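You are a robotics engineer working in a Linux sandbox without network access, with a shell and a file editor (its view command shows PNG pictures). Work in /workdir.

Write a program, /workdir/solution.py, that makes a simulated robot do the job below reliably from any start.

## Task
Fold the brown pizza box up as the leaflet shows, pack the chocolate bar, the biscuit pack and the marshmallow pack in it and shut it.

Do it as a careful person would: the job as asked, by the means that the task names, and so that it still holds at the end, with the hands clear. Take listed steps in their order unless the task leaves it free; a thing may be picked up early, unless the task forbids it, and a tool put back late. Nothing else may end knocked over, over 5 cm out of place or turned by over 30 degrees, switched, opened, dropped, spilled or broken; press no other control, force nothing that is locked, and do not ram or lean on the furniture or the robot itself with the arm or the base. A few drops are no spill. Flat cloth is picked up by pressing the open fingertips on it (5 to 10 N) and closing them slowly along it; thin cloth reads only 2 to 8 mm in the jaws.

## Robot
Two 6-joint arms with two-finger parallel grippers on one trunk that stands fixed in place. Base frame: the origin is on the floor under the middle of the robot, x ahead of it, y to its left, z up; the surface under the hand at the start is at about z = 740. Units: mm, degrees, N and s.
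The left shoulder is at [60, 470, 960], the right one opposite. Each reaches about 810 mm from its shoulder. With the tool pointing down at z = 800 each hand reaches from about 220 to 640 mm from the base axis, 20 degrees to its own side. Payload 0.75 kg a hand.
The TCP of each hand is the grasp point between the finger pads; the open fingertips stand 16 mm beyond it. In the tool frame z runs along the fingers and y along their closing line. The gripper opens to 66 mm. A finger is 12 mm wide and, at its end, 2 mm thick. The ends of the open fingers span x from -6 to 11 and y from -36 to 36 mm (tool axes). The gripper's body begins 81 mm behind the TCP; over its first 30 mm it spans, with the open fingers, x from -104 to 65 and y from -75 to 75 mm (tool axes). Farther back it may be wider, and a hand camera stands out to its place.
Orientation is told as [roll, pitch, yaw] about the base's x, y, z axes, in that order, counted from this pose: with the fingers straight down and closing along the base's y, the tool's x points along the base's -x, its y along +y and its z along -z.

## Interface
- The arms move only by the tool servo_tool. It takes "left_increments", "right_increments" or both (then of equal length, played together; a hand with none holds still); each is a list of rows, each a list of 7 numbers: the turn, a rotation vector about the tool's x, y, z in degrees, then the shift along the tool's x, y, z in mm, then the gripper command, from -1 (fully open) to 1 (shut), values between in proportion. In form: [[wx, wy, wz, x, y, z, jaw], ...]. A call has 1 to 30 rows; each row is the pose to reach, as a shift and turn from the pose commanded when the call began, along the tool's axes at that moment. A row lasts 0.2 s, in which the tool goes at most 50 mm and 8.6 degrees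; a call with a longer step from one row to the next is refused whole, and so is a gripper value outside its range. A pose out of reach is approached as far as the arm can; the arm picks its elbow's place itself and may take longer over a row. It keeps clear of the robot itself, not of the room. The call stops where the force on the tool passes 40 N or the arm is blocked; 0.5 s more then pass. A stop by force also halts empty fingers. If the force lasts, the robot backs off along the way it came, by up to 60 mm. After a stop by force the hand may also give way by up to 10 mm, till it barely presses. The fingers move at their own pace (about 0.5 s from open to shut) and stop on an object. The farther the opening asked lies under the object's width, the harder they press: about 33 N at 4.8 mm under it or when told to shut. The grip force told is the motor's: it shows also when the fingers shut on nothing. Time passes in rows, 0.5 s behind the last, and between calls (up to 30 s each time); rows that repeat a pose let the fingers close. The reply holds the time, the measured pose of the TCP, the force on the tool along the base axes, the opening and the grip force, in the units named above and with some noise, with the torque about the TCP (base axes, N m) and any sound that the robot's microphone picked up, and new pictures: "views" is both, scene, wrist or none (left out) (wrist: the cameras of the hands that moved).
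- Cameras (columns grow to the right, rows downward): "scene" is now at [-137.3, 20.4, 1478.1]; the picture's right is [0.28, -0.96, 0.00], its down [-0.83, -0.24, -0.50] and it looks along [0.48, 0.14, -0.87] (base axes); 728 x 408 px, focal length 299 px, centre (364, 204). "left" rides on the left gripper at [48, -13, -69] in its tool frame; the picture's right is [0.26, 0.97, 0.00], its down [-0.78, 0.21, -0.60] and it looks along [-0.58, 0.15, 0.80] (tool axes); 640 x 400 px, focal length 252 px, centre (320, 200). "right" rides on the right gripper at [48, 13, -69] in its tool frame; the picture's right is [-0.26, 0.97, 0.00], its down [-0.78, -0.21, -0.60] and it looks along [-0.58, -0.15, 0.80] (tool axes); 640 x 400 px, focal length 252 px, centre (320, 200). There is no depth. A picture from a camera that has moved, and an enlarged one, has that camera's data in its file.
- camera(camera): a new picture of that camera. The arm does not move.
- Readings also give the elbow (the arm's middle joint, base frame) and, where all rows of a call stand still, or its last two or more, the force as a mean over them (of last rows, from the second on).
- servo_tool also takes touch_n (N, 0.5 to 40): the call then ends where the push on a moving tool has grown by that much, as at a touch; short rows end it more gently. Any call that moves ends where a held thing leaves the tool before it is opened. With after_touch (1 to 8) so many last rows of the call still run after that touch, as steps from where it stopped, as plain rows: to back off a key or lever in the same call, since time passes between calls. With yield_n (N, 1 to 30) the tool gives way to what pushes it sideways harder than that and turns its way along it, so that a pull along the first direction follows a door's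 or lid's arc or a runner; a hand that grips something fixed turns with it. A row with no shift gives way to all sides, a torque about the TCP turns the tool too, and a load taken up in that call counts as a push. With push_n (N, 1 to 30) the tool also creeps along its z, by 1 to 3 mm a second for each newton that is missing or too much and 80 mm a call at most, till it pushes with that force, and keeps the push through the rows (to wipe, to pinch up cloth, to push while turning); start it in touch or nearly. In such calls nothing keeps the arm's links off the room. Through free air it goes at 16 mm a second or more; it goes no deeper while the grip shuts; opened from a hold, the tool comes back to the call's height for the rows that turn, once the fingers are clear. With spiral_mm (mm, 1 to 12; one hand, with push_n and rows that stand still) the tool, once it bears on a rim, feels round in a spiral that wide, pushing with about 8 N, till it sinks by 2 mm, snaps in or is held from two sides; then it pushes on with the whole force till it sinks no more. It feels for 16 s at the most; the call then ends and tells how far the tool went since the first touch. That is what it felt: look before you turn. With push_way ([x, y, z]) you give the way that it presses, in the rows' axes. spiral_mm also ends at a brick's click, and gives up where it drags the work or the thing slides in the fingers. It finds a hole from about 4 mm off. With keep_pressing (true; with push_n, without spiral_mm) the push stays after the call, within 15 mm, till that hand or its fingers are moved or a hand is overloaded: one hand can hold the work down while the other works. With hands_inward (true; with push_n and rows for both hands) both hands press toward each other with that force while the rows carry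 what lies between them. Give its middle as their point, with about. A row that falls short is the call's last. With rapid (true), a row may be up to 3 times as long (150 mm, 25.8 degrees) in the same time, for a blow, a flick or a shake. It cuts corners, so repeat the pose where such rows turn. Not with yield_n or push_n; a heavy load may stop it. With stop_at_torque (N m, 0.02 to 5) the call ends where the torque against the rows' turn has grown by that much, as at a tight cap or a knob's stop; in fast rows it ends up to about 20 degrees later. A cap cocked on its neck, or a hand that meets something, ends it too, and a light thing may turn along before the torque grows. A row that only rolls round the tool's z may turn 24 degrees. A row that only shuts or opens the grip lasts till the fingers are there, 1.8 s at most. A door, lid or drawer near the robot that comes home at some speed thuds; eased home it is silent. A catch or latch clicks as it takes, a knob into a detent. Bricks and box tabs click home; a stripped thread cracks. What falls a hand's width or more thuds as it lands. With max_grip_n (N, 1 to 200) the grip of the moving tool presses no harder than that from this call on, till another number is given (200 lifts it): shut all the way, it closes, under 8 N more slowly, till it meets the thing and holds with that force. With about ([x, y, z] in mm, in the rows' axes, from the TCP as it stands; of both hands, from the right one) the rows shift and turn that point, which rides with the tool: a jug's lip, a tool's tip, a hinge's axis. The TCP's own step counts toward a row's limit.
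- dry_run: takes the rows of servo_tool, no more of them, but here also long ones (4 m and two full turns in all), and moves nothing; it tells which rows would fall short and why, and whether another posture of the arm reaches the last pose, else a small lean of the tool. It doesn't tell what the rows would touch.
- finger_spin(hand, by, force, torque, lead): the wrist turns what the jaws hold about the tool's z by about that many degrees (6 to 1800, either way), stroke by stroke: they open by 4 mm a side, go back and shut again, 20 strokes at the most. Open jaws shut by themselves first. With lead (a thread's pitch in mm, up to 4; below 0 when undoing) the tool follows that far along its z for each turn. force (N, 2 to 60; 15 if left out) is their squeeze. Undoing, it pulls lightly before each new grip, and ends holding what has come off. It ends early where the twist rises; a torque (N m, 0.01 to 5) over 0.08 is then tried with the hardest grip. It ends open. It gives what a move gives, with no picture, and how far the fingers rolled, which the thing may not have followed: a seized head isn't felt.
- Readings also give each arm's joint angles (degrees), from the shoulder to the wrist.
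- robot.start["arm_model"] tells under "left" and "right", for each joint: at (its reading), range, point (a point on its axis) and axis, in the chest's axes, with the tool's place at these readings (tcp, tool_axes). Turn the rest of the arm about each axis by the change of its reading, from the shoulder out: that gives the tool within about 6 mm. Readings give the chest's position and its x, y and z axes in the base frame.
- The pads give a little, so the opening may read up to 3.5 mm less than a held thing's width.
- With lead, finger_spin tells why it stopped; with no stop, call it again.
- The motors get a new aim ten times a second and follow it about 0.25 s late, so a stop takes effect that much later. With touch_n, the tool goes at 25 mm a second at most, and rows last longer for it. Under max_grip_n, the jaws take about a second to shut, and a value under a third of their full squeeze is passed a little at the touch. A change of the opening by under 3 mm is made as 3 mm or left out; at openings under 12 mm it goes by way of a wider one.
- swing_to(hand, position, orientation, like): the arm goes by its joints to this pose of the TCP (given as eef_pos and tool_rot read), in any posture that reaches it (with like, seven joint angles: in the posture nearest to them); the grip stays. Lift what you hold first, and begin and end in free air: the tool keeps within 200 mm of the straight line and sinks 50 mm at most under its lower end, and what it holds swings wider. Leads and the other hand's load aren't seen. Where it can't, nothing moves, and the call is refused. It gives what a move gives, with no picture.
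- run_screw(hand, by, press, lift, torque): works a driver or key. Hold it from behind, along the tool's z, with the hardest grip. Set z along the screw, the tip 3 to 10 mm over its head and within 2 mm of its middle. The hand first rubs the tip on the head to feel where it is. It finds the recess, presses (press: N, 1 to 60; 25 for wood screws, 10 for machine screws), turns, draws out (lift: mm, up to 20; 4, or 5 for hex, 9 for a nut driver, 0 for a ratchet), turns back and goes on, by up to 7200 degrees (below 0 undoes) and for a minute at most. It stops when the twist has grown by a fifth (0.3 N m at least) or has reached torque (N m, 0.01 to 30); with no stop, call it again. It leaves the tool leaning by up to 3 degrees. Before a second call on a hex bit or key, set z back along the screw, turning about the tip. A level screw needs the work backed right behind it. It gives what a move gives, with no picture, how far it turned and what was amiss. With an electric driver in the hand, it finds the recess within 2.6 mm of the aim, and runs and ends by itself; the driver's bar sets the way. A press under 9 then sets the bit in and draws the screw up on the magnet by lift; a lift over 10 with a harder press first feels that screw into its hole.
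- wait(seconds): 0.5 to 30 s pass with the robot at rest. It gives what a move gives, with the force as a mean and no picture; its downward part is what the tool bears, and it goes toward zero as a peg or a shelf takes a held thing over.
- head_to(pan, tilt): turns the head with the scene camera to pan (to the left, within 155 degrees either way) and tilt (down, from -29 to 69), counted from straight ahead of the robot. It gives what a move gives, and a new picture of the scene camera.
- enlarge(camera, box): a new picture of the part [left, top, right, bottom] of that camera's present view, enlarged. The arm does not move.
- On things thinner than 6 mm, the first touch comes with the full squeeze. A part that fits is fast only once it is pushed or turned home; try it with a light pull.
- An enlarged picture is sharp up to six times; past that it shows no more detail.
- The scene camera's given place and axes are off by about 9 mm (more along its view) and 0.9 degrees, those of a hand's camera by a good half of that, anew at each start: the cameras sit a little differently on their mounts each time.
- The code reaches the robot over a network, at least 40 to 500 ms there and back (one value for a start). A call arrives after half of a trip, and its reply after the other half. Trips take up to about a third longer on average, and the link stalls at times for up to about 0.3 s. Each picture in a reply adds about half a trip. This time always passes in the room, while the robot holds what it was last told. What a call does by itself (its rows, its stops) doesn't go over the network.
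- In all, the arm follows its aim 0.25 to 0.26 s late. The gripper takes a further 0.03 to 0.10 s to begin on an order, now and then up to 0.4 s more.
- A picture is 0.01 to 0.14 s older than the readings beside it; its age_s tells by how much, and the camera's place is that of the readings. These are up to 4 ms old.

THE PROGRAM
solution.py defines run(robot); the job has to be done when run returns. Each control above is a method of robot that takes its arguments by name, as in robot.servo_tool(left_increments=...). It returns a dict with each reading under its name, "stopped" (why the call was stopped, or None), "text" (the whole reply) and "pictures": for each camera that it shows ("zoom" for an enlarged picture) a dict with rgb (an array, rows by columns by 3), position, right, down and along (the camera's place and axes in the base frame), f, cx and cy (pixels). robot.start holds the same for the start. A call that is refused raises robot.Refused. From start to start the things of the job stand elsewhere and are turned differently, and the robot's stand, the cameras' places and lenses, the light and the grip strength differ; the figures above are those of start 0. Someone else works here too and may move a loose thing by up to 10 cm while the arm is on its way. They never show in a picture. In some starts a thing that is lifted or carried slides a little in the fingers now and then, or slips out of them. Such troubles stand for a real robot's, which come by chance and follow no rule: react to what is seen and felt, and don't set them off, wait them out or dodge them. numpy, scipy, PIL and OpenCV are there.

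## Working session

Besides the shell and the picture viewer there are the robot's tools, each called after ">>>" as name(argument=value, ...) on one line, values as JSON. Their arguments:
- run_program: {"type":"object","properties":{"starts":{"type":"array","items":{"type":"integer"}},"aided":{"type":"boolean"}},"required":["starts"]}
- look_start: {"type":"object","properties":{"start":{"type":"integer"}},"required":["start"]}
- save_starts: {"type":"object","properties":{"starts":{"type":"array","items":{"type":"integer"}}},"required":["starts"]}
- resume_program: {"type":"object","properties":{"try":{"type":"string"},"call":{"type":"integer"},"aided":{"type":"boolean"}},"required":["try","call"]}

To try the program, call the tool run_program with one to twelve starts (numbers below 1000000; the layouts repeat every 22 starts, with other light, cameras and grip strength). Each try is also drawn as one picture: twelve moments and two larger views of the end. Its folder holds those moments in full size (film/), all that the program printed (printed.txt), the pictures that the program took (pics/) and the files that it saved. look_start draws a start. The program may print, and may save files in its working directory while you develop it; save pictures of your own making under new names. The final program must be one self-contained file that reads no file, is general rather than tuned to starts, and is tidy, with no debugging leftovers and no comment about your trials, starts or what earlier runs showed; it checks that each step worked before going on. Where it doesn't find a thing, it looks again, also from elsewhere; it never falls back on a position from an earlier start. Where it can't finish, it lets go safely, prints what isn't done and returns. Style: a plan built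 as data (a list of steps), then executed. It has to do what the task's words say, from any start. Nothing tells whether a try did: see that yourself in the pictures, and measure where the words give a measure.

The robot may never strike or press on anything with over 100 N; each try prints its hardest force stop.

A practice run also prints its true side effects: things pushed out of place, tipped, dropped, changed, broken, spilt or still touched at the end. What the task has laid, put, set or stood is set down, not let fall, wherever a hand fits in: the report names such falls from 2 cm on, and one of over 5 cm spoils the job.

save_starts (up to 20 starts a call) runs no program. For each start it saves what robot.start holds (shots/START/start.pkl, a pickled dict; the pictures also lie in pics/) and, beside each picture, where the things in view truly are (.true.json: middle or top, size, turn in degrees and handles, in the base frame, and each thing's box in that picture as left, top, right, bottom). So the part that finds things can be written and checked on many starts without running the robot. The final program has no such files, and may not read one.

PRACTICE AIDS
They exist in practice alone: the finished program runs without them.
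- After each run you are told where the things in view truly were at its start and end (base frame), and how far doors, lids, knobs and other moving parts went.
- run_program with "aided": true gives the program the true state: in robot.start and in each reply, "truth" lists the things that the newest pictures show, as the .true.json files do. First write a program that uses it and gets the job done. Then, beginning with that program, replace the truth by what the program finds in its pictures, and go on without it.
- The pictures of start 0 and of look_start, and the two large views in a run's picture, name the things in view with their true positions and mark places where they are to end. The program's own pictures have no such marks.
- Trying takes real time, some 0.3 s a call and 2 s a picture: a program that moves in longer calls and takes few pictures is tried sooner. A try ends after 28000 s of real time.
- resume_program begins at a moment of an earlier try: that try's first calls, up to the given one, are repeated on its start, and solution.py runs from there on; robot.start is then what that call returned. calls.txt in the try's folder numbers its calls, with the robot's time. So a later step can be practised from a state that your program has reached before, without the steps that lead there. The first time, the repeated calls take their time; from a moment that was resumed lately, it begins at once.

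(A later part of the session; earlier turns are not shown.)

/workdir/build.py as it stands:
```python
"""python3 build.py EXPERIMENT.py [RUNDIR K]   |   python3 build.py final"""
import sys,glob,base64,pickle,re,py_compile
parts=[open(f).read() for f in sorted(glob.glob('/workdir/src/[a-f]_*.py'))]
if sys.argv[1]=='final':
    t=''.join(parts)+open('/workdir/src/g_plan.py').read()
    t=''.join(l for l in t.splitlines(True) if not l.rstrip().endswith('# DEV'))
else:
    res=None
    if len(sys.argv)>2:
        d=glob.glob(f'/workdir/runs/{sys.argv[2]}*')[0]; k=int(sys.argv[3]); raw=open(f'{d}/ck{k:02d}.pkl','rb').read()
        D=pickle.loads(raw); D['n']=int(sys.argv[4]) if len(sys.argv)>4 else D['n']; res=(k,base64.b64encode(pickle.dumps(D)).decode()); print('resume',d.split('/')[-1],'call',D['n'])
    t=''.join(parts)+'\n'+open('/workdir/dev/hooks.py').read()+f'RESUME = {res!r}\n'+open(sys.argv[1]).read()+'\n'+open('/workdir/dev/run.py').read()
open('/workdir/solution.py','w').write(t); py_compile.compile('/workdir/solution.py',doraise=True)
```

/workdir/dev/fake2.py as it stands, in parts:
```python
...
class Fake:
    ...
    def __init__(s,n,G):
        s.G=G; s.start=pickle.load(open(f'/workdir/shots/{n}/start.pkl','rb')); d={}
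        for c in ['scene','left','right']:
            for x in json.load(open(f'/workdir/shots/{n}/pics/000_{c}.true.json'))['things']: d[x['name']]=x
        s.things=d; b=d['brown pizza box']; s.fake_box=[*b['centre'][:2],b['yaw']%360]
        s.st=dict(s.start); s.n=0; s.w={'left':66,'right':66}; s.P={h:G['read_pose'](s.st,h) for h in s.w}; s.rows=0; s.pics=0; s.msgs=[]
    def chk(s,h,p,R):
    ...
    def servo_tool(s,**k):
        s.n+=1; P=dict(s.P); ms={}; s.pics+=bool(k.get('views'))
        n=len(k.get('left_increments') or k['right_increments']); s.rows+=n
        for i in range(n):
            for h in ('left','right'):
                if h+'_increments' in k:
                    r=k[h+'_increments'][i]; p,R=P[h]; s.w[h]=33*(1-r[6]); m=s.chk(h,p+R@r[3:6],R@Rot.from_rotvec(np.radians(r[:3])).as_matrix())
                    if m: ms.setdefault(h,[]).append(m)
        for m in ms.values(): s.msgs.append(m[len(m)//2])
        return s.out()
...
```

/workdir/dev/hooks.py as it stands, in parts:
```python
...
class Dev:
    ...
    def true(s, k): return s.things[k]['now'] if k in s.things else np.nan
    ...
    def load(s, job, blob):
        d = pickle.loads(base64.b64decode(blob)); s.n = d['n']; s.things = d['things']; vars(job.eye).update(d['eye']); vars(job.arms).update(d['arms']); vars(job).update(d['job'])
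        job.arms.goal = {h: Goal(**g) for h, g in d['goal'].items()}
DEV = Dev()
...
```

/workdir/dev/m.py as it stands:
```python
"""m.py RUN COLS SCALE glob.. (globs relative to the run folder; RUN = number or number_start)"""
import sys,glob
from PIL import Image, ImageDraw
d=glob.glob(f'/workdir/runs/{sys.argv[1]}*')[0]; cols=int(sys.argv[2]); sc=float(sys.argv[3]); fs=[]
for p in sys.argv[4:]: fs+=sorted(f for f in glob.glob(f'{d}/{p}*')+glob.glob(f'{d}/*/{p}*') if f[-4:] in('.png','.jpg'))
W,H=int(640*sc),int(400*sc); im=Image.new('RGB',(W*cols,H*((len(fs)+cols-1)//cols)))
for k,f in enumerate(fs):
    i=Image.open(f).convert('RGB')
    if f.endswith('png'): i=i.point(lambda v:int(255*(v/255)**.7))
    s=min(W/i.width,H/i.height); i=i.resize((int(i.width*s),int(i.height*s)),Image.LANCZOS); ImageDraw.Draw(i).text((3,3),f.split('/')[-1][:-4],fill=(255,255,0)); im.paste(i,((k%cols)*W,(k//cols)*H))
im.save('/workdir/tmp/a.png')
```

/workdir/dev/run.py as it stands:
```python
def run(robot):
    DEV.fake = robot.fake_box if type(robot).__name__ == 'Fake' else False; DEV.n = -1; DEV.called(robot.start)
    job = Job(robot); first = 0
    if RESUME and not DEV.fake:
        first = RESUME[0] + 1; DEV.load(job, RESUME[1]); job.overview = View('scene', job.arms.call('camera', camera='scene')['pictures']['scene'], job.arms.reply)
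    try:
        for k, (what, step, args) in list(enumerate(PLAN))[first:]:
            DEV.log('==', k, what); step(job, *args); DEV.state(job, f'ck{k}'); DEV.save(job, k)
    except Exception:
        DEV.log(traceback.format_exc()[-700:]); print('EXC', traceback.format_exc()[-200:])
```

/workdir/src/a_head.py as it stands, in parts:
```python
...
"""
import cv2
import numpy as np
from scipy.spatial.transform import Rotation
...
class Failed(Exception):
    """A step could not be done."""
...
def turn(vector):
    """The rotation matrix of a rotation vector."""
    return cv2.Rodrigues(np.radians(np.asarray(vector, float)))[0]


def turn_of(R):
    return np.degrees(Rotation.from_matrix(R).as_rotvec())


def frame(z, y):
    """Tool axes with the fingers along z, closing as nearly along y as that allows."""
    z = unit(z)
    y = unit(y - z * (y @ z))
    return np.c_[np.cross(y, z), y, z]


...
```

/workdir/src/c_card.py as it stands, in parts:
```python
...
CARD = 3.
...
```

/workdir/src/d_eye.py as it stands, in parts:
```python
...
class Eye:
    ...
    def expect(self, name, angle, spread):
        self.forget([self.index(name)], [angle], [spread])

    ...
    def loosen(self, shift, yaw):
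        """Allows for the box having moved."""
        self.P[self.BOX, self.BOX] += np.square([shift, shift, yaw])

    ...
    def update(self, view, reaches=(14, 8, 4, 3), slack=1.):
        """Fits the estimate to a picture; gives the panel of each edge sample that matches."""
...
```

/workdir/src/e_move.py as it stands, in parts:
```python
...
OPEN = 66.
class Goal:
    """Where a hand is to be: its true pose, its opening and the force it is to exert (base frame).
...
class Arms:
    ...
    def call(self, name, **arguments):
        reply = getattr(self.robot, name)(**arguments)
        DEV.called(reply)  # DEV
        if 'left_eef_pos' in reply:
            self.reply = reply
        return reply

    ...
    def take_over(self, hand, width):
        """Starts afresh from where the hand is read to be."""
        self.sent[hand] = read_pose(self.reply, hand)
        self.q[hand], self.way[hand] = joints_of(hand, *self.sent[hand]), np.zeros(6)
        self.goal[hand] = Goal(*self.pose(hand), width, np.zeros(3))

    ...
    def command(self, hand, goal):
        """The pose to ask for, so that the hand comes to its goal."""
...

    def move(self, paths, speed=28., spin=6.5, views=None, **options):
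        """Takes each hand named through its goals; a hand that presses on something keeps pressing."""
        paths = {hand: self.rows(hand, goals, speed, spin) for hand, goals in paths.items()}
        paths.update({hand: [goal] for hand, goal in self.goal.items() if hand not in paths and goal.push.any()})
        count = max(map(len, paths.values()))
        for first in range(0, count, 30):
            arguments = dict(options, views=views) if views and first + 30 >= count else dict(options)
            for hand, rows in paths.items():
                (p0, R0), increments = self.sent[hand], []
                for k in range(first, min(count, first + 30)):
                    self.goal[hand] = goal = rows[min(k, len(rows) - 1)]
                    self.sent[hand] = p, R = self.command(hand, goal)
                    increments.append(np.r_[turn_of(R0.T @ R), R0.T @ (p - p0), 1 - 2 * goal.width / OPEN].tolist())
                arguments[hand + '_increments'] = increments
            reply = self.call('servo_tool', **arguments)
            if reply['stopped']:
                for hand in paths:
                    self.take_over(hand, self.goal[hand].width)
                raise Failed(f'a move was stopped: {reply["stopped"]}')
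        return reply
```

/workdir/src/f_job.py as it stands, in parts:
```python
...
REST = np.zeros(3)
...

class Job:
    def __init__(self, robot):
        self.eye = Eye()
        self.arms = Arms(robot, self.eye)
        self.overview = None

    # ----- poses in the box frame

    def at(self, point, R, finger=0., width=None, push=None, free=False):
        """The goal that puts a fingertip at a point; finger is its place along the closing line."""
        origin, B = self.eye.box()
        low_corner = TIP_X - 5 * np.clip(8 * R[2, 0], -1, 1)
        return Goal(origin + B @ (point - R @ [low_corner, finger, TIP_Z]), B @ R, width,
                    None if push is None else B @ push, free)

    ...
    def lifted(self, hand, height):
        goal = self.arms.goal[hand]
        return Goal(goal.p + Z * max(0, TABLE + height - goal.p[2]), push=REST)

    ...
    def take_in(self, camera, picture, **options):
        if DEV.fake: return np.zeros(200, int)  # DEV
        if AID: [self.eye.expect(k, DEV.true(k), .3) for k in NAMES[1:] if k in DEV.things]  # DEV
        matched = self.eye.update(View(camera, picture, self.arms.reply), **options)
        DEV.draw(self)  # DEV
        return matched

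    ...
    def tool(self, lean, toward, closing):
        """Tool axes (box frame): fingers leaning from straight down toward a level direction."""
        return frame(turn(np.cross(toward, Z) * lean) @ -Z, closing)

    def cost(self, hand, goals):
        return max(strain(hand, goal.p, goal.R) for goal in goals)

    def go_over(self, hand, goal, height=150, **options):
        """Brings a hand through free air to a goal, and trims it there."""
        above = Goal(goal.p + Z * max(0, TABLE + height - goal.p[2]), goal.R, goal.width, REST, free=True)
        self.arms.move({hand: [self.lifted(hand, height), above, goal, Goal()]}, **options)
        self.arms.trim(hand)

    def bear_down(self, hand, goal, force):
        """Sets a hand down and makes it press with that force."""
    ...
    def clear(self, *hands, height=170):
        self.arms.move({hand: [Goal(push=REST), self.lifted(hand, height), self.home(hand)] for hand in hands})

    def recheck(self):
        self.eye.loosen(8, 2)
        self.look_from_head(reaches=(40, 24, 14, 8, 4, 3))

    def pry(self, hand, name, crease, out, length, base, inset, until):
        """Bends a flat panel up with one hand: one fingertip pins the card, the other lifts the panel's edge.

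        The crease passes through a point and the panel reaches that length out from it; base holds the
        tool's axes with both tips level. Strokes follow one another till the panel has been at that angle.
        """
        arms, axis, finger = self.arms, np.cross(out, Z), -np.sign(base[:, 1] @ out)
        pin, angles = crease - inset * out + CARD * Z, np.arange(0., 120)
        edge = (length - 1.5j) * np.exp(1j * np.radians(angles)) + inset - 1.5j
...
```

```bash
cd /workdir
cat runs/030*/log.txt | cut -c1-170; cat runs/028*/log.txt | cut -c1-170 | tail -32
```

```text
10 == 2 near
16 rolled 59.0 35.0 r [83.7 42.7  4. ] [134.5  44.6  28.3] dR [0.6 1.5 2.3] F [ 4  3 22] T [ 0 66 -9] w 56.4 g 9.7 rs 34.5
17 opened r [83.4 42.7  4.1] [141.5  44.   32.4] dR [0.5 1.2 1.5] F [ 1  1 18] T [ 7 32  5] w 64.6 g 0.0 rs 12.2
18 rest r [84.4 42.8  4. ] [150.4  44.9   3.3] dR [0.7 0.6 1.9] F [ 1  0 19] T [-7 64 -4] w 66.0 g 0.1 rs 12.2
20 rolled 58.9 30.0 r [87. 43.  4.] [139.6  44.8  17.2] dR [0.5 0.9 2.1] F [ 3  3 20] T [ 5 60 -5] w 54.3 g 11.4 rs 29.3
23 dwelt r [86.9 42.7  3.9] [139.4  44.5  17.2] dR [0.4 0.8 2.1] F [ 2  3 20] T [ 9 59 -2] w 54.2 g 11.2 rs 29.2
24 opened r [85.4 42.3  3.9] [147.9  44.   19.7] dR [0.4 0.8 1.6] F [ 1  1 19] T [ 3 52 -2] w 64.5 g 0.1 rs 12.7
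25 rest r [85.7 42.3  3.5] [150.8  44.    3.1] dR [0.4 0.3 1.5] F [ 0  1 20] T [ 7 56  2] w 65.1 g 0.1 rs 12.7
27 rolled 55.6 58.0 r [88.2 42.9  4.1] [126.8  44.3  34. ] dR [0.4 1.3 2.4] F [ 7  5 24] T [ 5 35 12] w 48.8 g 7.8 rs 52.7
28 opened r [87.6 42.6  4.1] [137.   42.7  43.4] dR [1.4 0.5 1.2] F [ 4  2 24] T [16  5  1] w 63.1 g 0.1 rs 24.4
29 rest r [88.6 42.6  3.6] [153.7  44.5   3.7] dR [ 0.8 -0.1  1.7] F [ 3  4 22] T [11 53 -6] w 65.1 g 0.0 rs 24.4
31 rolled 49.3 81.0 r [90.4 42.5  4.7] [120.7  44.2  37.2] dR [0.  0.9 3.3] F [10 10 29] T [-22  18  21] w 44.5 g 14.6 rs 67.7
32 opened r [87.4 41.4  3.5] [130.   41.8  49.1] dR [1.  1.1 1.8] F [ 6  4 25] T [ 8 21 -6] w 62.4 g 0.0 rs 32.0
33 rest r [88.8 41.4  3.7] [154.   43.8   3.2] dR [0.7 0.4 2.1] F [ 3  1 21] T [  0  64 -11] w 65.3 g 0.1 rs 32.0
35 rolled 45.1 89.0 r [90.  42.5  4.8] [117.8  43.7  34.9] dR [0.5 0.7 2.8] F [11  8 30] T [-9 10 13] w 41.0 g 15.0 rs 76.3
36 opened r [87.2 41.2  3.4] [130.   41.5  49.4] dR [1.1 1.  1.6] F [ 7  4 24] T [10 25 -3] w 62.9 g 0.0 rs 37.7
37 rest r [88.4 41.4  3.7] [153.5  43.5   3.7] dR [0.5 0.1 1.8] F [ 2  4 21] T [15 59  1] w 65.1 g 0.1 rs 37.7
39 rolled 41.5 95.0 r [89.2 42.1  4.9] [114.6  42.7  32.3] dR [0.9 0.7 2.4] F [ 8  7 30] T [-5 -3 16] w 37.4 g 14.4 rs 83.4
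40 opened r [87.1 41.8  3.3] [129.5  41.8  49.5] dR [1.4 0.6 1.6] F [ 5  4 25] T [18  2  7] w 62.7 g 0.0 rs 42.5
41 rest r [88.6 41.8  3.7] [153.5  43.8   3.5] dR [0.7 0.2 1.8] F [ 4  4 23] T [  5  57 -15] w 65.0 g 0.0 rs 42.5
42 squeezed r [91.1 42.   3.4] [104.8  42.3   3.5] dR [ 0.8 -0.2  1.4] F [ 5  5 21] T [16 33 -8] w 13.7 g 0.1 rs 72.4
43    STOP stopped in row 6 (right hand): the held thing left the tool; the commanded pose is now the measured one
43   DEV.log('==', k, what); step(job, *args); DEV.state(job, f'ck{k}'); DEV.save(job, k)
                            ~~~~^^^^^^^^^^^^
  File "solution.py", line 793, in curve
    arms.move({hand: [goal(0, 30, 30), goal(0, w, w - 3), goal(t, w), Goal(), Goal()]}, speed=4, spin=3, max_grip_n=200, views='wrist'); st('bent')
    ~~~~~~~~~^^^^^^^^^^^^^^^^^^^^^^^^^^^^^^^^^^^^^^^^^^^^^^^^^^^^^^^^^^^^^^^^^^^^^^^^^^^^^^^^^^^^^^^^^^^^^^^^^^^^^^^^^^^^^^^^^^^^^^^^^^
  File "solution.py", line 518, in move
    raise Failed(f'a move was stopped: {reply["stopped"]}')
<run_path>.Failed: a move was stopped: stopped in row 6 (right hand): the held thing left the tool; the commanded pose is now the measured one

34  box [415.4 -17.9 182.4] [418.0, -16.0, 742.0] 183.0 0 rs 15~1/16
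35 ck2 box [415.4 -17.9 182.4] [418.0, -16.0, 742.0] 183.0 0 rs 15~1/16
35 == 3 far
37 over r [-80.7  55.6  24.7] [-146.6   55.3   21.8] dR [-0.2  0.1  0.3] F [11  4  1] T [ 6 -5  0] w 65.9 g 0.1 ls 0.0
37  box [416.  -15.7 182.5] [418.0, -16.0, 742.0] 183.0 0 rs 14~1/16 ls -2~2/0
38 press r [-83.8  55.3   4.6] [-148.8   55.3    1.9] dR [-0.   0.2  0. ] F [ 2  2 17] T [-10  47 -17] w 65.1 g 0.1 ls 0.0
39 level -2.0 r [-82.5  55.6   4.6] [-148.2   55.8    2.2] dR [ 0.  -0.1 -0.2] F [-12  -7   8] T [ -5 -27   5] w 65.7 g 0.1 ls 0.0
40 closed r [-82.4  57.1   4.7] [-140.1   57.8    2.3] dR [ 0.3 -0.4 -0.7] F [2 1 7] T [-17  -2 -13] w 57.8 g 5.0 ls 0.1
41 rolled r [-82.5  58.5   5.2] [-131.5   59.5   23.9] dR [ 0.  -1.1 -1.2] F [-7 -4  9] T [ -7 -25  -4] w 52.5 g 0.1 ls 0.0
42 back r [-80.8  58.8   4.5] [-146.5   60.2    9.1] dR [ 0.1 -1.1 -1.3] F [ 7  6 19] T [ -1 -58   6] w 65.9 g 0.0 ls 0.0
43 over r [-82.1  55.9  26.1] [-147.9   56.2   22.8] dR [-0.1 -0.2 -0.3] F [10  7  1] T [-1 16  0] w 65.9 g 0.0 ls 0.0
43  box [416.  -15.2 182.4] [412.0, -19.0, 742.0] 182.0 0 rs 14~1/16 ls -2~8/0
44 press r [-84.8  56.5   4.5] [-149.8   56.2    1.9] dR [-0.   0.3  0.3] F [ 3  2 18] T [-7 31 -7] w 65.1 g 0.0 ls 0.0
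45 closed r [-85.1  57.4   4.7] [-140.2   57.5    2.3] dR [ 0.3  0.1 -0.1] F [0 0 9] T [-16   2  -5] w 55.2 g 2.5 ls 0.0
46 rolled r [-82.8  58.7   5.1] [-131.7   59.4   26.5] dR [-0.  -0.7 -0.8] F [-7 -4  9] T [ -2 -24 -10] w 53.3 g 0.1 ls 0.0
47 back r [-81.7  58.7   4.4] [-147.4   59.9    9.3] dR [ 0.3 -0.8 -1.1] F [ 7  5 18] T [  0 -51   8] w 65.9 g 0.0 ls 0.0
48 over r [-83.4  56.2  25.7] [-149.2   56.4   22.9] dR [ 0.1  0.2 -0.1] F [9 6 1] T [ 0 11 -3] w 65.9 g 0.0 ls 0.0
48  box [415.9 -14.9 182.5] [409.0, -20.0, 742.0] 182.0 0 rs 14~1/16 ls -3~5/0
49 press r [-84.6  55.7   5.1] [-149.6   55.2    2.3] dR [-0.1  0.1  0.4] F [11  7 19] T [-11  54 -20] w 65.1 g 0.0 ls 0.0
50 level -2.1 r [-84.3  55.7   4.6] [-149.8   56.3    2.3] dR [-0.2  0.1 -0.5] F [-11  -7   9] T [  1 -31   1] w 65.5 g 0.0 ls 0.0
51 level -2.6 r [-83.9  56.3   4.8] [-149.8   56.4    2.1] dR [-0.   0.2 -0.1] F [ 5  4 16] T [ -5  62 -13] w 65.9 g 0.1 ls 0.0
52 level -2.0 r [-83.8  56.4   4.6] [-149.3   56.7    2.3] dR [-0.1  0.  -0.3] F [-11  -6  10] T [ -2 -35   7] w 65.5 g 0.1 ls 0.0
53 closed r [-84.6  56.6   4.5] [-139.4   57.     2.4] dR [ 0.1 -0.2 -0.4] F [-5 -3 11] T [-10 -39  -2] w 54.8 g 0.2 ls 0.0
54 rolled r [-81.3  60.3   4.4] [-130.8   60.9   26.6] dR [ 0.2 -0.9 -0.9] F [-5 -1 11] T [  4 -38   0] w 54.2 g 0.0 ls 0.0
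55 back r [-80.2  54.9   4.3] [-145.5   56.1    9. ] dR [-0.2 -0.9 -1. ] F [ 5  2 18] T [ -8 -47   1] w 65.5 g 0.0 ls 0.0
56 over r [-82.6  53.7  23. ] [-148.1   53.6   20.2] dR [0.1 0.1 0.2] F [9 5 0] T [ 0 15 -1] w 65.5 g 0.0 ls 0.0
56  box [416.1 -15.7 182.6] [405.0, -22.0, 742.0] 182.0 0 rs 14~1/16 ls -3~7/0
57 press r [-83.2  55.8   4.8] [-148.3   55.2    2.1] dR [-0.1  0.1  0.5] F [ 0  0 17] T [10 36 -4] w 65.1 g 0.0 ls 0.0
58 closed r [-86.1  56.    4.7] [-140.8   56.1    2.4] dR [-0.3  0.2 -0.1] F [-9 -6 10] T [  0 -14  -1] w 54.8 g 3.0 ls -0.0
59 rolled r [-81.6  58.8   5.3] [-130.    59.9   26.3] dR [-0.1 -1.  -1.2] F [-7 -4  8] T [ -7 -17 -11] w 52.7 g 0.0 ls -0.0
60 back r [-79.6  59.    4.4] [-145.1   60.1    8.9] dR [ 0.2 -1.1 -0.9] F [ 7  4 18] T [ -4 -47   9] w 65.7 g 0.0 ls 0.0
61 ck3 box [416.1 -15.7 182.6] [401.0, -25.0, 742.0] 181.0 0 rs 14~1/16 ls -3~7/0
```

```bash
cd /workdir && cat dev/body.py; python3 - <<'E'
import json,glob,numpy as np
for n in range(22):
    d={}
    for c in ['scene','left','right']:
        for x in json.load(open(f'/workdir/shots/{n}/pics/000_{c}.true.json'))['things']: d[x['name']]=x
    b=d['brown pizza box']; c=np.array(b['centre'][:2]); yaw=b['yaw']%360; a=np.radians(yaw); B=np.array([[np.cos(a),-np.sin(a)],[np.sin(a),np.cos(a)]])
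    s=f'{n:2d} box {c[0]:.0f},{c[1]:.0f},{yaw:.0f} '
    for k in d:
        if k.startswith(('choc','bisc','marsh')) or 'leaf' in k:
            p=np.array(d[k]['centre'][:2]); s+=f'| {k[:4]} {p[0]:.0f},{p[1]:.0f},{d[k]["yaw"]%180:.0f} '
    print(s)
E
```

```text
import numpy as np
from scipy.spatial import cKDTree
def _box(lo,hi,s=12):
    g=[np.linspace(a,b,max(2,int((b-a)/s)+1)) for a,b in zip(lo,hi)]
    P=np.stack(np.meshgrid(*g),-1).reshape(-1,3)
    return P[((P==lo)|(P==hi)).any(1)]
def body(h,w):
    sg=-1 if h=='left' else 1
    P=[_box([-32,-75,-115],[28,75,-81]),_box([-30,-28,-225],[32,28,-115]),_box([-108,-24,-150],[-60,24,-98]),_box([-62,-12,-150],[-30,12,-125]),_box([30,sg*13-10,-90],[66,sg*13+10,-62])]
    F=[]
    for s in (-1,1):
        for d in np.arange(0,98,6.):
            t=min(2+d*.36,25); x0=-4-min(d*.33,22); x1=8+min(d*.42,27)
            for x in np.linspace(x0,x1,2+int(d/20)):
                for y in (0,t): F.append([x,s*(w/2+y),16-d])
    return np.vstack(P),np.array(F)
def cloud(h,p,R,w):
    a,f=body(h,w); return a@R.T+p, f@R.T+p
def clearance(A,Bc):
    return cKDTree(np.vstack(A)).query(np.vstack(Bc))[0].min()
 0 box 374,-32,157 | choc 315,269,124 | bisc 423,298,111 | mars 528,350,77 
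 1 box 362,-20,183 | choc 323,336,59 | bisc 520,216,3 | mars 592,326,46 
 2 box 416,-28,167 | choc 250,296,106 | bisc 335,285,78 | mars 497,266,111 
 3 box 472,-42,180 | choc 362,315,119 | bisc 511,312,88 | mars 621,256,51 
 4 box 418,-15,182 | choc 315,324,135 | bisc 441,355,83 | mars 556,320,75 
 5 box 372,-40,157 | choc 275,259,72 | bisc 449,408,99 | mars 431,251,173 
 6 box 389,-4,165 | choc 344,293,112 | bisc 452,337,95 | mars 551,293,95 
 7 box 466,-68,181 | choc 562,355,2 | bisc 369,295,0 | mars 568,227,166 
 8 box 353,-161,155 | choc 606,248,9 | bisc 466,71,145 | mars 650,111,70 
 9 box 386,-4,172 | choc 321,344,24 | bisc 450,285,92 | mars 565,338,79 
10 box 385,-90,203 | choc 308,230,177 | bisc 371,362,27 | mars 451,258,176 
11 box 438,-28,166 | choc 262,233,106 | bisc 394,261,70 | mars 570,267,161 
12 box 370,-39,187 | choc 311,282,112 | bisc 531,270,97 | mars 622,261,76 
13 box 470,-28,198 | choc 381,236,3 | bisc 485,260,88 | mars 606,256,144 
14 box 388,-53,184 | choc 351,333,80 | bisc 461,275,65 | mars 577,292,71 
15 box 450,-85,195 | choc 369,263,92 | bisc 543,279,73 | mars 685,267,78 
16 box 392,-30,186 | choc 338,309,94 | bisc 448,266,98 | mars 586,280,36 
17 box 379,-68,191 | choc 324,289,125 | bisc 474,273,67 | mars 650,206,102 
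18 box 403,-93,165 | choc 339,286,55 | bisc 578,252,89 | mars 480,368,14 
19 box 412,-27,146 | choc 323,265,82 | bisc 432,344,132 | mars 599,239,146 
20 box 461,6,160 | choc 343,273,101 | bisc 470,279,45 | mars 623,298,15 
21 box 443,-88,201 | choc 395,243,85 | bisc 465,300,93 | mars 670,276,84 
```

```bash
cd /workdir && cp -r src tmp/src_v1 && python3 - <<'E'
import sys; sys.path.insert(0,'dev'); from sub import *
cut('e',"    def move(self, paths",None,'''    def move(self, paths, speed=28., spin=6.5, views=None, carrying=False, **options):
        """Takes each hand named through its goals; a hand that presses on something keeps pressing."""
        paths = {hand: self.rows(hand, goals, speed, spin) for hand, goals in paths.items()}
        paths.update({hand: [goal] for hand, goal in self.goal.items() if hand not in paths and goal.push.any()})
        count = max(map(len, paths.values()))
        for first in range(0, count, 30):
            arguments = dict(options, views=views) if views and first + 30 >= count else dict(options)
            for hand, rows in paths.items():
                (p0, R0), increments = self.sent[hand], []
                for k in range(first, min(count, first + 30)):
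                    self.goal[hand] = goal = rows[min(k, len(rows) - 1)]
                    self.sent[hand] = p, R = self.command(hand, goal)
                    increments.append(np.r_[turn_of(R0.T @ R), R0.T @ (p - p0), 1 - 2 * goal.width / OPEN].tolist())
                arguments[hand + '_increments'] = increments
            reply = self.call('servo_tool', **arguments)
            if reply['stopped']:
                row = re.search(r'row (\\d+)', reply['stopped'])
                done = first + (int(row[1]) if row else 0)
                rest = {hand: rows[min(done, len(rows) - 1):] for hand, rows in paths.items()}
                for hand in paths:
                    self.take_over(hand, rest[hand][0].width)
                if carrying or not row or 'held thing' not in reply['stopped']:
                    raise Failed(f'a move was stopped: {reply["stopped"]}')
                return self.move(rest, speed, spin, views, **options)
        return reply

''')
sub('a','import cv2\n','import re\n\nimport cv2\n')
sub('f',"class Job:",'''def kept(angle):
    """The angle that a crease springs back to from a fold."""
    return max(0., .62 * (angle - 15))


class Crease:
    """A level crease in the box frame: a point of it, the way its flat panel lies, and the panel's length."""

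    def __init__(self, name, point, out, length):
        self.name, self.point, self.out, self.length = name, np.array([*point, CARD / 2]), out, length
        self.axis = np.cross(out, Z)

    def turned(self, angle):
        return turn(self.axis * angle)

    def spot(self, angle, radius, outside=0.):
        """A point that turns with the panel, that far from the crease and that far off its middle plane."""
        return self.point + self.turned(angle) @ (radius * self.out - outside * Z)


class Job:''')
cut('f',"    def pry(self",None,'''    def outer(self, crease, base, point, roll, width, command=None, push=None):
        """The goal that puts the finger on the outer side of a crease at a point, the tool rolled about it."""
        return self.at(point, crease.turned(roll) @ base, np.sign(base[:, 1] @ crease.out) * width / 2, command, push)

    def inner(self, crease, base, point, roll, width, command=None, push=None):
        return self.outer(crease, base, point, roll, -width, command, push)

    def pry(self, hand, crease, base, until, inset=9.5, share=1):
        """Bends a flat panel up with one hand: one fingertip pins the card, the other lifts the panel's edge.

        Strokes follow one another till the panel stays at that angle, which is returned.
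        """
        arms, angles = self.arms, np.arange(0., 100)
        pin = crease.point - inset * crease.out + CARD / 2 * Z
        edge = (crease.length - 1.5j) * np.exp(1j * np.radians(angles)) + inset - 1.5j

        def in_jaws(roll):
            """For each angle of the panel: the opening at its edge, and how far up the finger that lies."""
            local = edge * np.exp(-1j * np.radians(roll))
            return local.real, local.imag

        def goal(roll, width, command=None):
            return self.inner(crease, base, pin, roll, width, command)

        level, rest = -2.9, 0.
        self.go_over(hand, self.inner(crease, base, pin + 20 * Z, level, OPEN, OPEN), views='wrist')
        self.take_in(hand, arms.reply['pictures'][hand])
        self.bear_down(hand, goal(level, OPEN), 20)
        for _ in range(6):
            roll = level if rest < 6 else 0.
            width, height = [np.interp(rest, angles, v) for v in in_jaws(roll)]
            DEV.hand(self, hand, 'seat', crease.name)  # DEV
            arms.move({hand: [goal(roll, width - 2, width - 8), Goal(), Goal(), Goal()]}, max_grip_n=10 if rest < 6 else 16)
            DEV.hand(self, hand, f'closed {width:.1f}', crease.name)  # DEV
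            path = []
            for roll in np.arange(roll + 3, 39, 3):
                widths, heights = in_jaws(roll)
                angle = angles[abs(heights - height).argmin()]
                width = np.interp(angle, angles, widths)
                path.append(goal(roll, width - 2, width - 8))
                if share * kept(.92 * angle / share) >= until:
                    break
            arms.move({hand: path + [Goal()]})
            DEV.hand(self, hand, f'rolled {width:.1f} {angle}', crease.name)  # DEV
            if arms.reply[hand + '_grasp_force'] > 2:
                rest = max(rest, share * kept(.92 * angle / share))
            arms.move({hand: [goal(roll - 8, OPEN, OPEN), goal(level if rest < 6 else 0, OPEN), Goal()]}, spin=4, views='wrist')
            DEV.hand(self, hand, f'rest {rest:.0f}', crease.name)  # DEV
            if rest >= until - 2:
                return rest
        raise Failed(f'the {crease.name} could not be lifted')

    def pinch(self, hand, crease, base, rest, roll=0.):
        """Closes the jaws on a panel that stands open at an angle, rising with its edge as it comes upright."""
        overlap, path = crease.length * np.sin(np.radians(rest - roll)) - 5, []
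        for angle in np.linspace(rest, 90 + roll, 12):
            across = np.radians(angle - roll)
            width = overlap / np.tan(across) + CARD / np.sin(across)
            tip = crease.spot(angle, crease.length, CARD / 2) - overlap * crease.turned(roll) @ Z
            path.append(self.outer(crease, base, tip, roll, width, max(0, width - 3), REST))
        self.arms.move({hand: [Goal(push=REST)] + path + [Goal(), Goal()]}, speed=8, max_grip_n=200, views='wrist')
        DEV.hand(self, hand, 'pinched', crease.name)  # DEV
        if not .8 < self.arms.width(hand) < 8:
            raise Failed(f'the {crease.name} is not between the fingers')
        return crease.length - overlap

    def bend(self, hand, crease, base, radius, start, end):
        """Turns a pinched panel about its crease."""
        self.arms.move({hand: [self.at(crease.spot(angle, radius), crease.turned(angle - 90) @ base, push=-5 * Z)
                               for angle in np.linspace(start, end, int(abs(end - start) / 5) + 2)] + [Goal(), Goal()]}, views='wrist')
        DEV.hand(self, hand, f'bent {end}', crease.name)  # DEV

    def choose_base(self, hand, crease, rolls=(0, 38)):
        along = np.cross(Z, crease.out)
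        tools = [self.tool(lean, along, s * crease.out) for lean in range(-45, 46, 5) for s in (1, -1)]
        return min(tools, key=lambda R: .3 * (1 + R[2, 2]) + max(.5, self.cost(
            hand, [self.at(crease.point + 25 * crease.out, crease.turned(roll) @ R) for roll in rolls])))

    def stand(self, hand, crease, fold=128):
        """Lifts a flat panel, and folds it past upright so that it stays standing."""
        base = self.choose_base(hand, crease)
        radius = self.pinch(hand, crease, base, self.pry(hand, crease, base, 25))
        self.bend(hand, crease, base, radius, 90, fold)
        self.bend(hand, crease, base, radius, fold, 95)
        self.arms.move({hand: [Goal(push=REST), Goal(width=30), Goal(width=OPEN), Goal(), self.lifted(hand, 110)]}, views='wrist')
        self.eye.expect(crease.name, kept(fold - 5), 6)
        DEV.hand(self, hand, 'left', crease.name)  # DEV
        self.clear(hand)
        self.recheck()

    def stand_side(self, name, sign):
        self.stand('right', Crease(name, (91.5 * sign, 50), sign * X, 51.5))
''')
E
cat > dev/x7.py <<'E'
PLAN = [('survey', Job.survey, ()), ('calibrate', Job.calibrate, ()), ('near', Job.stand_side, ('right side', 1)), ('far', Job.stand_side, ('left side', -1))]
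E
sed -i 's/s.w\[h\]=33\*(1-r\[6\]);/s.w[h]=max(2,33*(1-r[6]));/; s/s.st=dict(s.start);/s.st=dict(s.start,left_grasp_force=10,right_grasp_force=10);/' dev/fake2.py
python3 build.py dev/x7.py 029 1 && python3 dev/fake2.py 14 4; cat tmp/log.txt | tail -3 | cut -c1-200
```

```text
resume 029_start14 call 9
start 14 calls 40 pics 22 s 90  
start 4 calls 40 pics 22 s 91  
37 bent 95 r [-87.1  46.5  40.1] [-89.1  46.5  40.2] dR [0. 0. 0.] F [0 0 0] T [ 1  0 -2] w 2 g 10 ls nan
38 left r [-55.2  46.5  98.1] [-121.    46.5  103.9] dR [0. 0. 0.] F [0 0 0] T [ 1  0 -2] w 66.0 g 10 ls nan
40 ck3 box [418. -15. 182.] 0 rs 67~6/nan ls 67~6/nan
```

>>> resume_program(try="029_start14", call=9, aided=true)

```text
start 14: the program ran to its end; ended at 135 s after 38 calls; force stops 0; side effects: treat box is still touched; picture: runs/036_start14/film.png
truly, at the start (base frame, mm): brown pizza box middle [388.0, -53.0, 741.0], turned -176.0 degrees; chocolate bar middle [351.0, 333.0, 748.0], turned -100.0 degrees; brown pizza box inside top [388.0, -54.0, 743.0], turned -176.0 degrees; biscuit pack middle [461.0, 275.0, 751.0], turned -115.0 degrees; marshmallow pack middle [577.0, 292.0, 751.0], turned 71.0 degrees; brown pizza box right side middle [271.0, -61.0, 741.0], turned to 0.0 degrees (shut 90.0, open 0.0); brown pizza box right back ear middle [280.0, -183.0, 741.0], turned to 0.0 degrees (shut 90.0, open 0.0); brown pizza box right front ear middle [262.0, 61.0, 741.0], turned to -0.0 degrees (shut 90.0, open 0.0); brown pizza box front wall middle [379.0, 69.0, 741.0], turned to -0.0 degrees (shut 90.0, open 0.0); brown pizza box back wall middle [397.0, -174.0, 741.0], turned to -0.0 degrees (shut 90.0, open 0.0); brown pizza box wall top middle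 [376.0, 98.0, 741.0], turned to -0.0 degrees (shut 90.0, open 0.0); brown pizza box inner wall middle [374.0, 127.0, 741.0], turned to 0.0 degrees (shut 90.0, open 0.0); brown pizza box left side middle [505.0, -44.0, 741.0], turned to 0.0 degrees (shut 90.0, open 0.0); brown pizza box right lid wing middle [299.0, -303.0, 741.0], turned to 0.0 degrees (shut 90.0, open 0.0); brown pizza box left back ear middle [514.0, -165.0, 741.0], turned to 0.0 degrees (shut 90.0, open 0.0); brown pizza box left front ear middle [495.0, 78.0, 741.0], turned to -0.0 degrees (shut 90.0, open 0.0)
truly, at the end (base frame, mm): brown pizza box middle [398.0, -67.0, 741.0], turned 178.0 degrees; chocolate bar middle [351.0, 333.0, 748.0], turned -100.0 degrees; brown pizza box inside top [398.0, -69.0, 743.0], turned 178.0 degrees; biscuit pack middle [461.0, 275.0, 751.0], turned -115.0 degrees; marshmallow pack middle [577.0, 292.0, 751.0], turned 71.0 degrees; brown pizza box left side middle [515.0, -72.0, 742.0], turned to 0.3 degrees (shut 90.0, open 0.0); brown pizza box left back ear middle [510.0, -193.0, 742.0], turned to 0.0 degrees (shut 90.0, open 0.0); brown pizza box back wall middle [393.0, -189.0, 741.0], turned to 0.0 degrees (shut 90.0, open 0.0); brown pizza box left front ear middle [520.0, 51.0, 742.0], turned to 0.4 degrees (shut 90.0, open 0.0); brown pizza box front wall middle [403.0, 55.0, 742.0], turned to 0.1 degrees (shut 90.0, open 0.0); brown pizza box left lid wing middle [495.0, -314.0, 742.0], turned to 0.5 degrees (shut 90.0, open 0.0); brown pizza box wall top middle [404.0, 84.0, 742.0], turned to -0.0 degrees (shut 90.0, open 0.0); brown pizza box right side middle [295.0, -63.0, 765.0], turned to 64.2 degrees (shut 90.0, open 0.0); brown pizza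 box right back ear middle [291.0, -185.0, 764.0], turned to 0.0 degrees (shut 90.0, open 0.0); brown pizza box lid middle [388.0, -306.0, 741.0], turned to -0.0 degrees (shut 90.0, open 0.0); brown pizza box inner wall middle [405.0, 112.0, 742.0], turned to -0.0 degrees (shut 90.0, open 0.0)
truly, parts that move: brown pizza box right side turns from 90 (shut) to 0 (open) degrees: 0 at the start, 0 to 123.6 on the way, 64.2 at the end; brown pizza box right back ear turns from 90 (shut) to 0 (open) degrees: 0 at the start, 0 to 0 on the way, 0 at the end; brown pizza box right front ear turns from 90 (shut) to 0 (open) degrees: -0 at the start, -0 to -0 on the way, -0 at the end; brown pizza box front wall turns from 90 (shut) to 0 (open) degrees: -0 at the start, -0 to 0.4 on the way, 0.1 at the end; brown pizza box back wall turns from 90 (shut) to 0 (open) degrees: -0 at the start, -0.8 to 0.1 on the way, 0 at the end; brown pizza box wall top turns from 90 (shut) to 0 (open) degrees: -0 at the start, -0 to -0 on the way, -0 at the end; brown pizza box inner wall turns from 90 (shut) to 0 (open) degrees: 0 at the start, 0 to 0 on the way, -0 at the end; brown pizza box left side turns from 90 (shut) to 0 (open) degrees: 0 at the start, 0 to 1.5 on the way, 0.3 at the end
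EXC                 ~~~~~~~~^^^^^^^^^^^^^^^^^^^^^^^^
  File "solution.py", line 725, in pry
    raise Failed(f'the {crease.name} could not be lifted')
<run_path>.Failed: the left side could not be lifted
```

```bash
cd /workdir && cat runs/036*/log.txt | cut -c1-170
```

```text
10 == 2 near
14 seat r [81.7 52.6  1.5] [147.6  52.6  -2.3] dR [0.5 0.3 0. ] F [-2 -2 14] T [-1 60 -1] w 66.0 g 0.0 rs 0.0
15 closed 61.1 r [82.7 53.   1.5] [142.9  53.6  -1.9] dR [0.6 0.3 0.5] F [ 0  0 14] T [-11  57   2] w 60.3 g 9.4 rs 0.0
16 rolled 57.9 45.0 r [83.3 53.   2.4] [129.4  53.3  34.7] dR [1.  1.1 1.1] F [ 3  3 22] T [10 31 11] w 56.2 g 8.7 rs 45.6
17 rest 16 r [83.  52.8  1.7] [149.   53.1   1.3] dR [0.5 0.4 0.3] F [-1 -3 15] T [10 39  2] w 66.0 g 0.1 rs 18.4
17 seat r [83.  52.8  1.7] [149.   53.1   1.3] dR [0.5 0.4 0.3] F [-1 -3 15] T [10 39  2] w 66.0 g 0.1 rs 18.4
18 closed 59.3 r [85.7 53.6  1.4] [141.3  54.    1.2] dR [0.7 0.2 0.4] F [ 1  0 19] T [14 51 10] w 55.6 g 13.3 rs 18.6
19 rolled 54.8 59.0 r [88.  53.4  2.2] [128.4  54.   30.7] dR [1.2 0.7 1.8] F [ 8  7 25] T [10 30 12] w 49.5 g 9.5 rs 59.1
20 rest 24 r [85.8 52.   1.6] [151.5  52.2   1.8] dR [ 0.7 -0.2  0.2] F [ 0 -1 19] T [13 55  0] w 65.7 g 0.1 rs 26.3
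21 pinched r [91.6 48.3 39.5] [93.9 48.3 39.4] dR [0.1 0.4 0.2] F [3 3 1] T [-17  20   1] w 2.3 g 22.0 rs 84.3
22 bent 128 r [69.2 49.5 29.8] [70.9 49.5 31.1] dR [0.  0.6 0.3] F [5 5 2] T [-6 30 -1] w 2.2 g 21.8 rs 123.6
23 bent 95 r [88.3 50.9 32. ] [90.4 50.9 32.2] dR [ 0.7 -0.1 -0.1] F [-2 -4 -1] T [-2 -4 -2] w 2.1 g 21.3 rs 94.1
24 left r [56.5 50.2 89.9] [122.3  50.   95.2] dR [ 0.   0.4 -0.1] F [-1  0 -3] T [-12   4   0] w 66.0 g 0.1 rs 64.8
26 ck2 box [395.5 -56.3 183.4] 0.98 [394.0, -52.0, 742.0] 184.0 0 rs 65~0/65 ls 1~0/1
26 == 3 far
29 seat r [-81.9  46.    6.3] [-147.6   45.     4.1] dR [0.2 1.  0.9] F [-2 -1 18] T [-12  18   2] w 65.7 g 0.2 ls 1.2
30 closed 61.1 r [-84.   46.2   6. ] [-143.6   46.1    4. ] dR [0.5 0.9 0.1] F [-2 -2 16] T [-16   8 -14] w 59.7 g 8.4 ls 1.2
31 rolled 57.9 45.0 r [-80.9  49.1   6.4] [-122.5   49.7   35.6] dR [ 0.4 -1.  -1.1] F [ 0  1 17] T [  2 -38   2] w 50.8 g 0.0 ls 0.1
32 rest 0 r [-81.2  48.1   6.4] [-146.2   47.1    4.1] dR [0.5 0.9 0.9] F [ 7  3 20] T [-16  39 -34] w 65.0 g 0.1 ls 0.1
32 seat r [-81.2  48.1   6.4] [-146.2   47.1    4.1] dR [0.5 0.9 0.9] F [ 7  3 20] T [-16  39 -34] w 65.0 g 0.1 ls 0.1
33 closed 61.1 r [-84.9  47.9   6.4] [-142.7   47.8    4.2] dR [0.6 0.8 0.1] F [-1  0 16] T [-13   8  -6] w 57.9 g 8.9 ls 0.1
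34 rolled 57.9 45.0 r [-81.   49.3   6.3] [-122.6   49.9   35.2] dR [ 0.3 -1.3 -1. ] F [-1  0 16] T [  0 -29  -1] w 50.7 g 0.0 ls 0.1
35 rest 0 r [-81.8  47.8   6.1] [-146.5   47.     3.7] dR [0.6 0.8 0.7] F [ 8  4 21] T [-11  46 -39] w 64.7 g 0.0 ls 0.1
35 seat r [-81.8  47.8   6.1] [-146.5   47.     3.7] dR [0.6 0.8 0.7] F [ 8  4 21] T [-11  46 -39] w 64.7 g 0.0 ls 0.1
36 closed 61.1 r [-85.2  47.9   6.1] [-142.1   47.9    4. ] dR [0.3 0.8 0. ] F [ 0  0 16] T [-17  13 -11] w 56.9 g 8.0 ls 0.1
37 rolled 57.9 45.0 r [-80.9  49.3   6.3] [-122.9   49.9   35.5] dR [ 0.3 -1.3 -1.1] F [ 0  0 18] T [  0 -38   8] w 51.1 g 0.2 ls 0.0
38 rest 0 r [-80.7  47.6   6.3] [-145.8   46.4    3.9] dR [0.5 0.8 1. ] F [ 4  2 19] T [-15  41 -34] w 65.1 g 0.0 ls 0.0
38 seat r [-80.7  47.6   6.3] [-145.8   46.4    3.9] dR [0.5 0.8 1. ] F [ 4  2 19] T [-15  41 -34] w 65.1 g 0.0 ls 0.0
39 closed 61.1 r [-84.4  47.2   6.2] [-142.1   47.2    4. ] dR [0.6 0.8 0. ] F [-4 -2 16] T [-12   9   6] w 57.7 g 9.0 ls 0.0
40 rolled 57.9 45.0 r [-81.4  49.1   6.3] [-121.8   49.4   34.5] dR [ 0.4 -1.2 -0.7] F [ 2  2 18] T [  0 -37   3] w 49.3 g 0.0 ls 0.0
41 rest 0 r [-80.7  47.9   6.1] [-145.9   47.1    3.8] dR [0.5 0.9 0.7] F [ 6  3 21] T [-18  42 -35] w 65.3 g 0.0 ls 0.0
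41 seat r [-80.7  47.9   6.1] [-145.9   47.1    3.8] dR [0.5 0.9 0.7] F [ 6  3 21] T [-18  42 -35] w 65.3 g 0.0 ls 0.0
42 closed 61.1 r [-85.6  47.8   6.4] [-142.9   48.     4. ] dR [ 0.5  0.5 -0.2] F [-3 -1 16] T [-22   4  -2] w 57.3 g 5.5 ls 0.0
43 rolled 57.9 45.0 r [-81.6  49.8   6.2] [-123.7   50.7   35.7] dR [ 0.2 -1.1 -1.3] F [ 1  1 18] T [ -2 -40   3] w 51.4 g 0.2 ls 0.0
44 rest 0 r [-81.   49.    6.3] [-145.9   48.1    3.9] dR [0.7 0.8 0.8] F [ 6  5 21] T [-11  41 -24] w 65.0 g 0.0 ls 0.0
44 seat r [-81.   49.    6.3] [-145.9   48.1    3.9] dR [0.7 0.8 0.8] F [ 6  5 21] T [-11  41 -24] w 65.0 g 0.0 ls 0.0
45 closed 61.1 r [-85.2  48.9   6.3] [-143.1   49.1    4. ] dR [ 0.5  0.6 -0.2] F [-1  0 19] T [-19  -3   7] w 57.9 g 8.2 ls 0.0
46 rolled 57.9 45.0 r [-80.8  49.4   6.2] [-120.5   50.    33.9] dR [ 0.3 -1.2 -1.1] F [ 4  3 20] T [ -9 -48  12] w 48.4 g 0.0 ls 0.3
47 rest 0 r [-80.6  48.1   6.4] [-145.5   47.     4. ] dR [0.5 0.8 0.9] F [ 7  4 20] T [-16  46 -35] w 65.0 g 0.0 ls 0.3
47 tion.py", line 817, in run
    DEV.log('==', k, what); step(job, *args); DEV.state(job, f'ck{k}'); DEV.save(job, k)
                            ~~~~^^^^^^^^^^^^
  File "solution.py", line 766, in stand_side
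    self.stand('right', Crease(name, (91.5 * sign, 50), sign * X, 51.5))
    ~~~~~~~~~~^^^^^^^^^^^^^^^^^^^^^^^^^^^^^^^^^^^^^^^^^^^^^^^^^^^^^^^^^^
  File "solution.py", line 756, in stand
    radius = self.pinch(hand, crease, base, self.pry(hand, crease, base, 25))
                                            ~~~~~~~~^^^^^^^^^^^^^^^^^^^^^^^^
  File "solution.py", line 725, in pry
    raise Failed(f'the {crease.name} could not be lifted')
<run_path>.Failed: the left side could not be lifted
```

```bash
cd /workdir && ls runs/036*/pics | grep png | tr '\n' ' '; python3 dev/m.py 036 2 0.9 fit013 fit028 fit026 ; python3 - <<'E'
from PIL import Image
print(Image.open('/workdir/tmp/a.png').size)
E
```

```text
016_scene.png 017_right.png 025_right.png 029_right.png 031_right.png 032_right.png 034_right.png 035_right.png 038_zoom.png 039_right.png 046_right.png 051_right.png 055_right.png 059_right.png 063_right.png 067_right.png (1152, 360)
```

View /workdir/tmp/a.png

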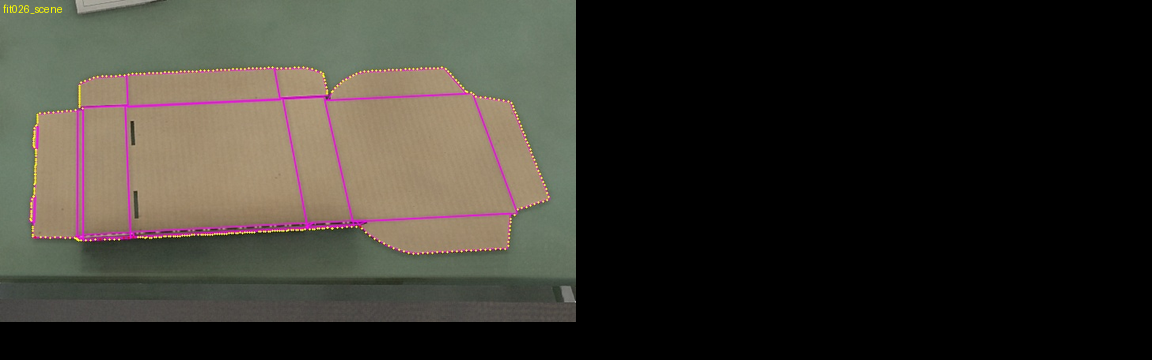

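```bash
cd /workdir && ls runs/036*/ | tr '\n' ' '; python3 dev/m.py 036 2 0.9 fit011 fit027 039_r 046_r
```

```text
calls.txt ck02.pkl film film.png fit011_right.jpg fit026_scene.jpg fit027_right.jpg log.txt pics printed.txt solution.py 
```

View /workdir/tmp/a.png

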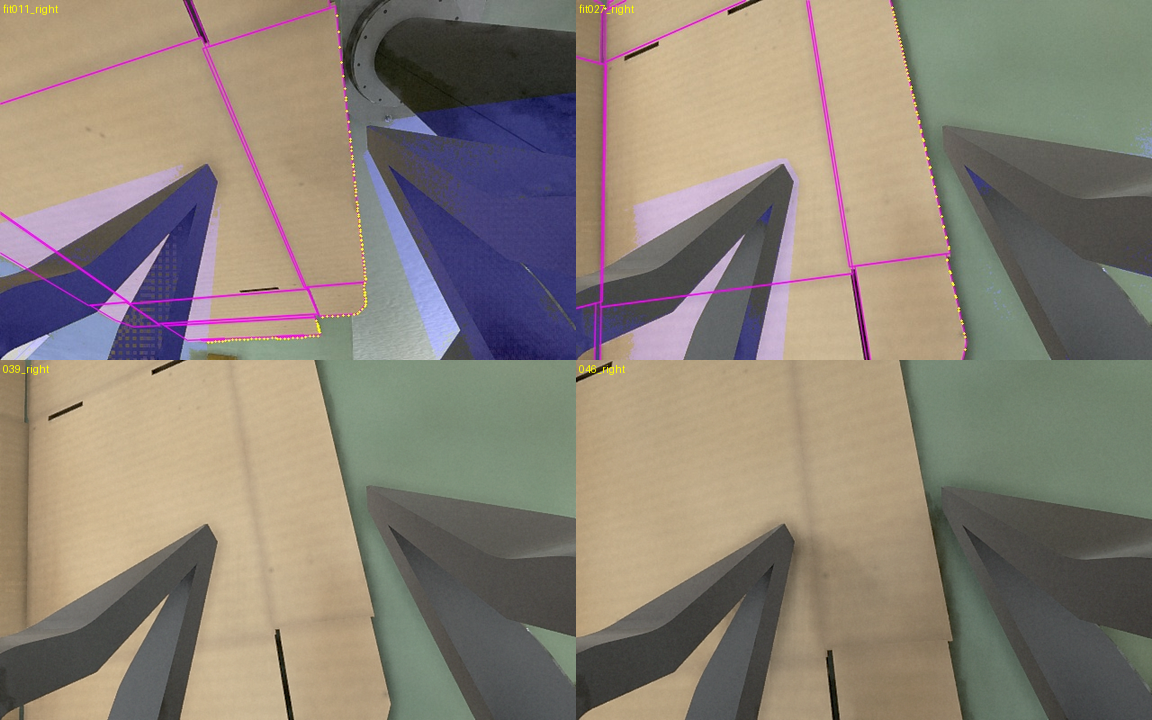

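```bash
cd /workdir && cat > dev/x8.py <<'E'
def trials(self):
    arms, hand = self.arms, 'right'
    crease = Crease('flap', (0, 331), Y, 41.7); inset = 18.5
    first = True
    for lean, grip, level, press in TRIALS:
        base = frame(-Z, Y * SIGN); base = base @ turn(Y * lean)
        pin = crease.point - inset * crease.out + CARD / 2 * Z
        g = lambda roll, w, c=None, lift=0: self.inner(crease, base, pin + lift * Z, roll, w, c)
        self.go_over(hand, g(level, OPEN, OPEN, 20), height=30 if not first else 150, views='wrist'); first = False
        self.eye.loosen(3, .5); self.take_in(hand, arms.reply['pictures'][hand])
        self.bear_down(hand, g(level, OPEN), press)
        DEV.hand(self, hand, f'{lean} {grip} low {"+x" if base[2,0]<0 else "-x"} seat', 'flap')
        w = 60.2
        arms.move({hand: [g(level, w - 2, w - 8), Goal(), Goal(), Goal()]}, max_grip_n=grip)
        arms.move({hand: [g(r, w - 2, w - 8) for r in np.arange(level + 3, 7.5, 3)] + [Goal()]})
        DEV.hand(self, hand, '            rolled', 'flap')
        arms.move({hand: [g(6, OPEN, OPEN), Goal(), Goal(push=REST), g(level, OPEN, OPEN, 15)]})
SIGN = -1
TRIALS = [(l, 10, -2.9, 20) for l in (0, 10, 20, 35, -10, -20, -35, 0)] + [(l, g, -2.9, 20) for g in (5, 18) for l in (0, 25, -25)]
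PLAN = [('survey', Job.survey, ()), ('calibrate', Job.calibrate, ()), ('t', trials, ())]
E
python3 build.py dev/x8.py 029 1 && python3 dev/fake2.py 14
```

```text
resume 029_start14 call 9
start 14 calls 107 pics 20 s 151 45r:pitch 46r:pitch 47r:pitch 48r:pitch 49r:pitch 51r:roll 52r:roll 53r:roll 54r:roll 55r:roll 57r:roll 58r:roll 80r:pitch 81r:pitch,roll 27
```

```bash
cd /workdir && sed -i 's/^SIGN = -1/SIGN = 1/' dev/x8.py && python3 build.py dev/x8.py 029 1 && python3 dev/fake2.py 14; grep seat tmp/log.txt | cut -c1-40 | head -8
```

```text
resume 029_start14 call 9
start 14 calls 109 pics 20 s 157 9r:roll 10r:roll 11r:roll 12r:roll 13r:roll 14r:roll 16r:roll 17r:roll 18r:roll 19r:roll 20r:roll 21r:roll 23r:roll 24r:pitch,roll 95
13 0 10 low -x seat r [ -0.  312.5   3. 
20 10 10 low -x seat r [ -4.9 312.5   3.
27 20 10 low -x seat r [ -4.7 312.6   4.
34 35 10 low -x seat r [ -4.1 312.6   5.
41 -10 10 low +x seat r [  4.9 312.5   3
48 -20 10 low +x seat r [  4.7 312.6   4
55 -35 10 low +x seat r [  4.1 312.6   5
62 0 10 low -x seat r [ -0.  312.5   3. 
```

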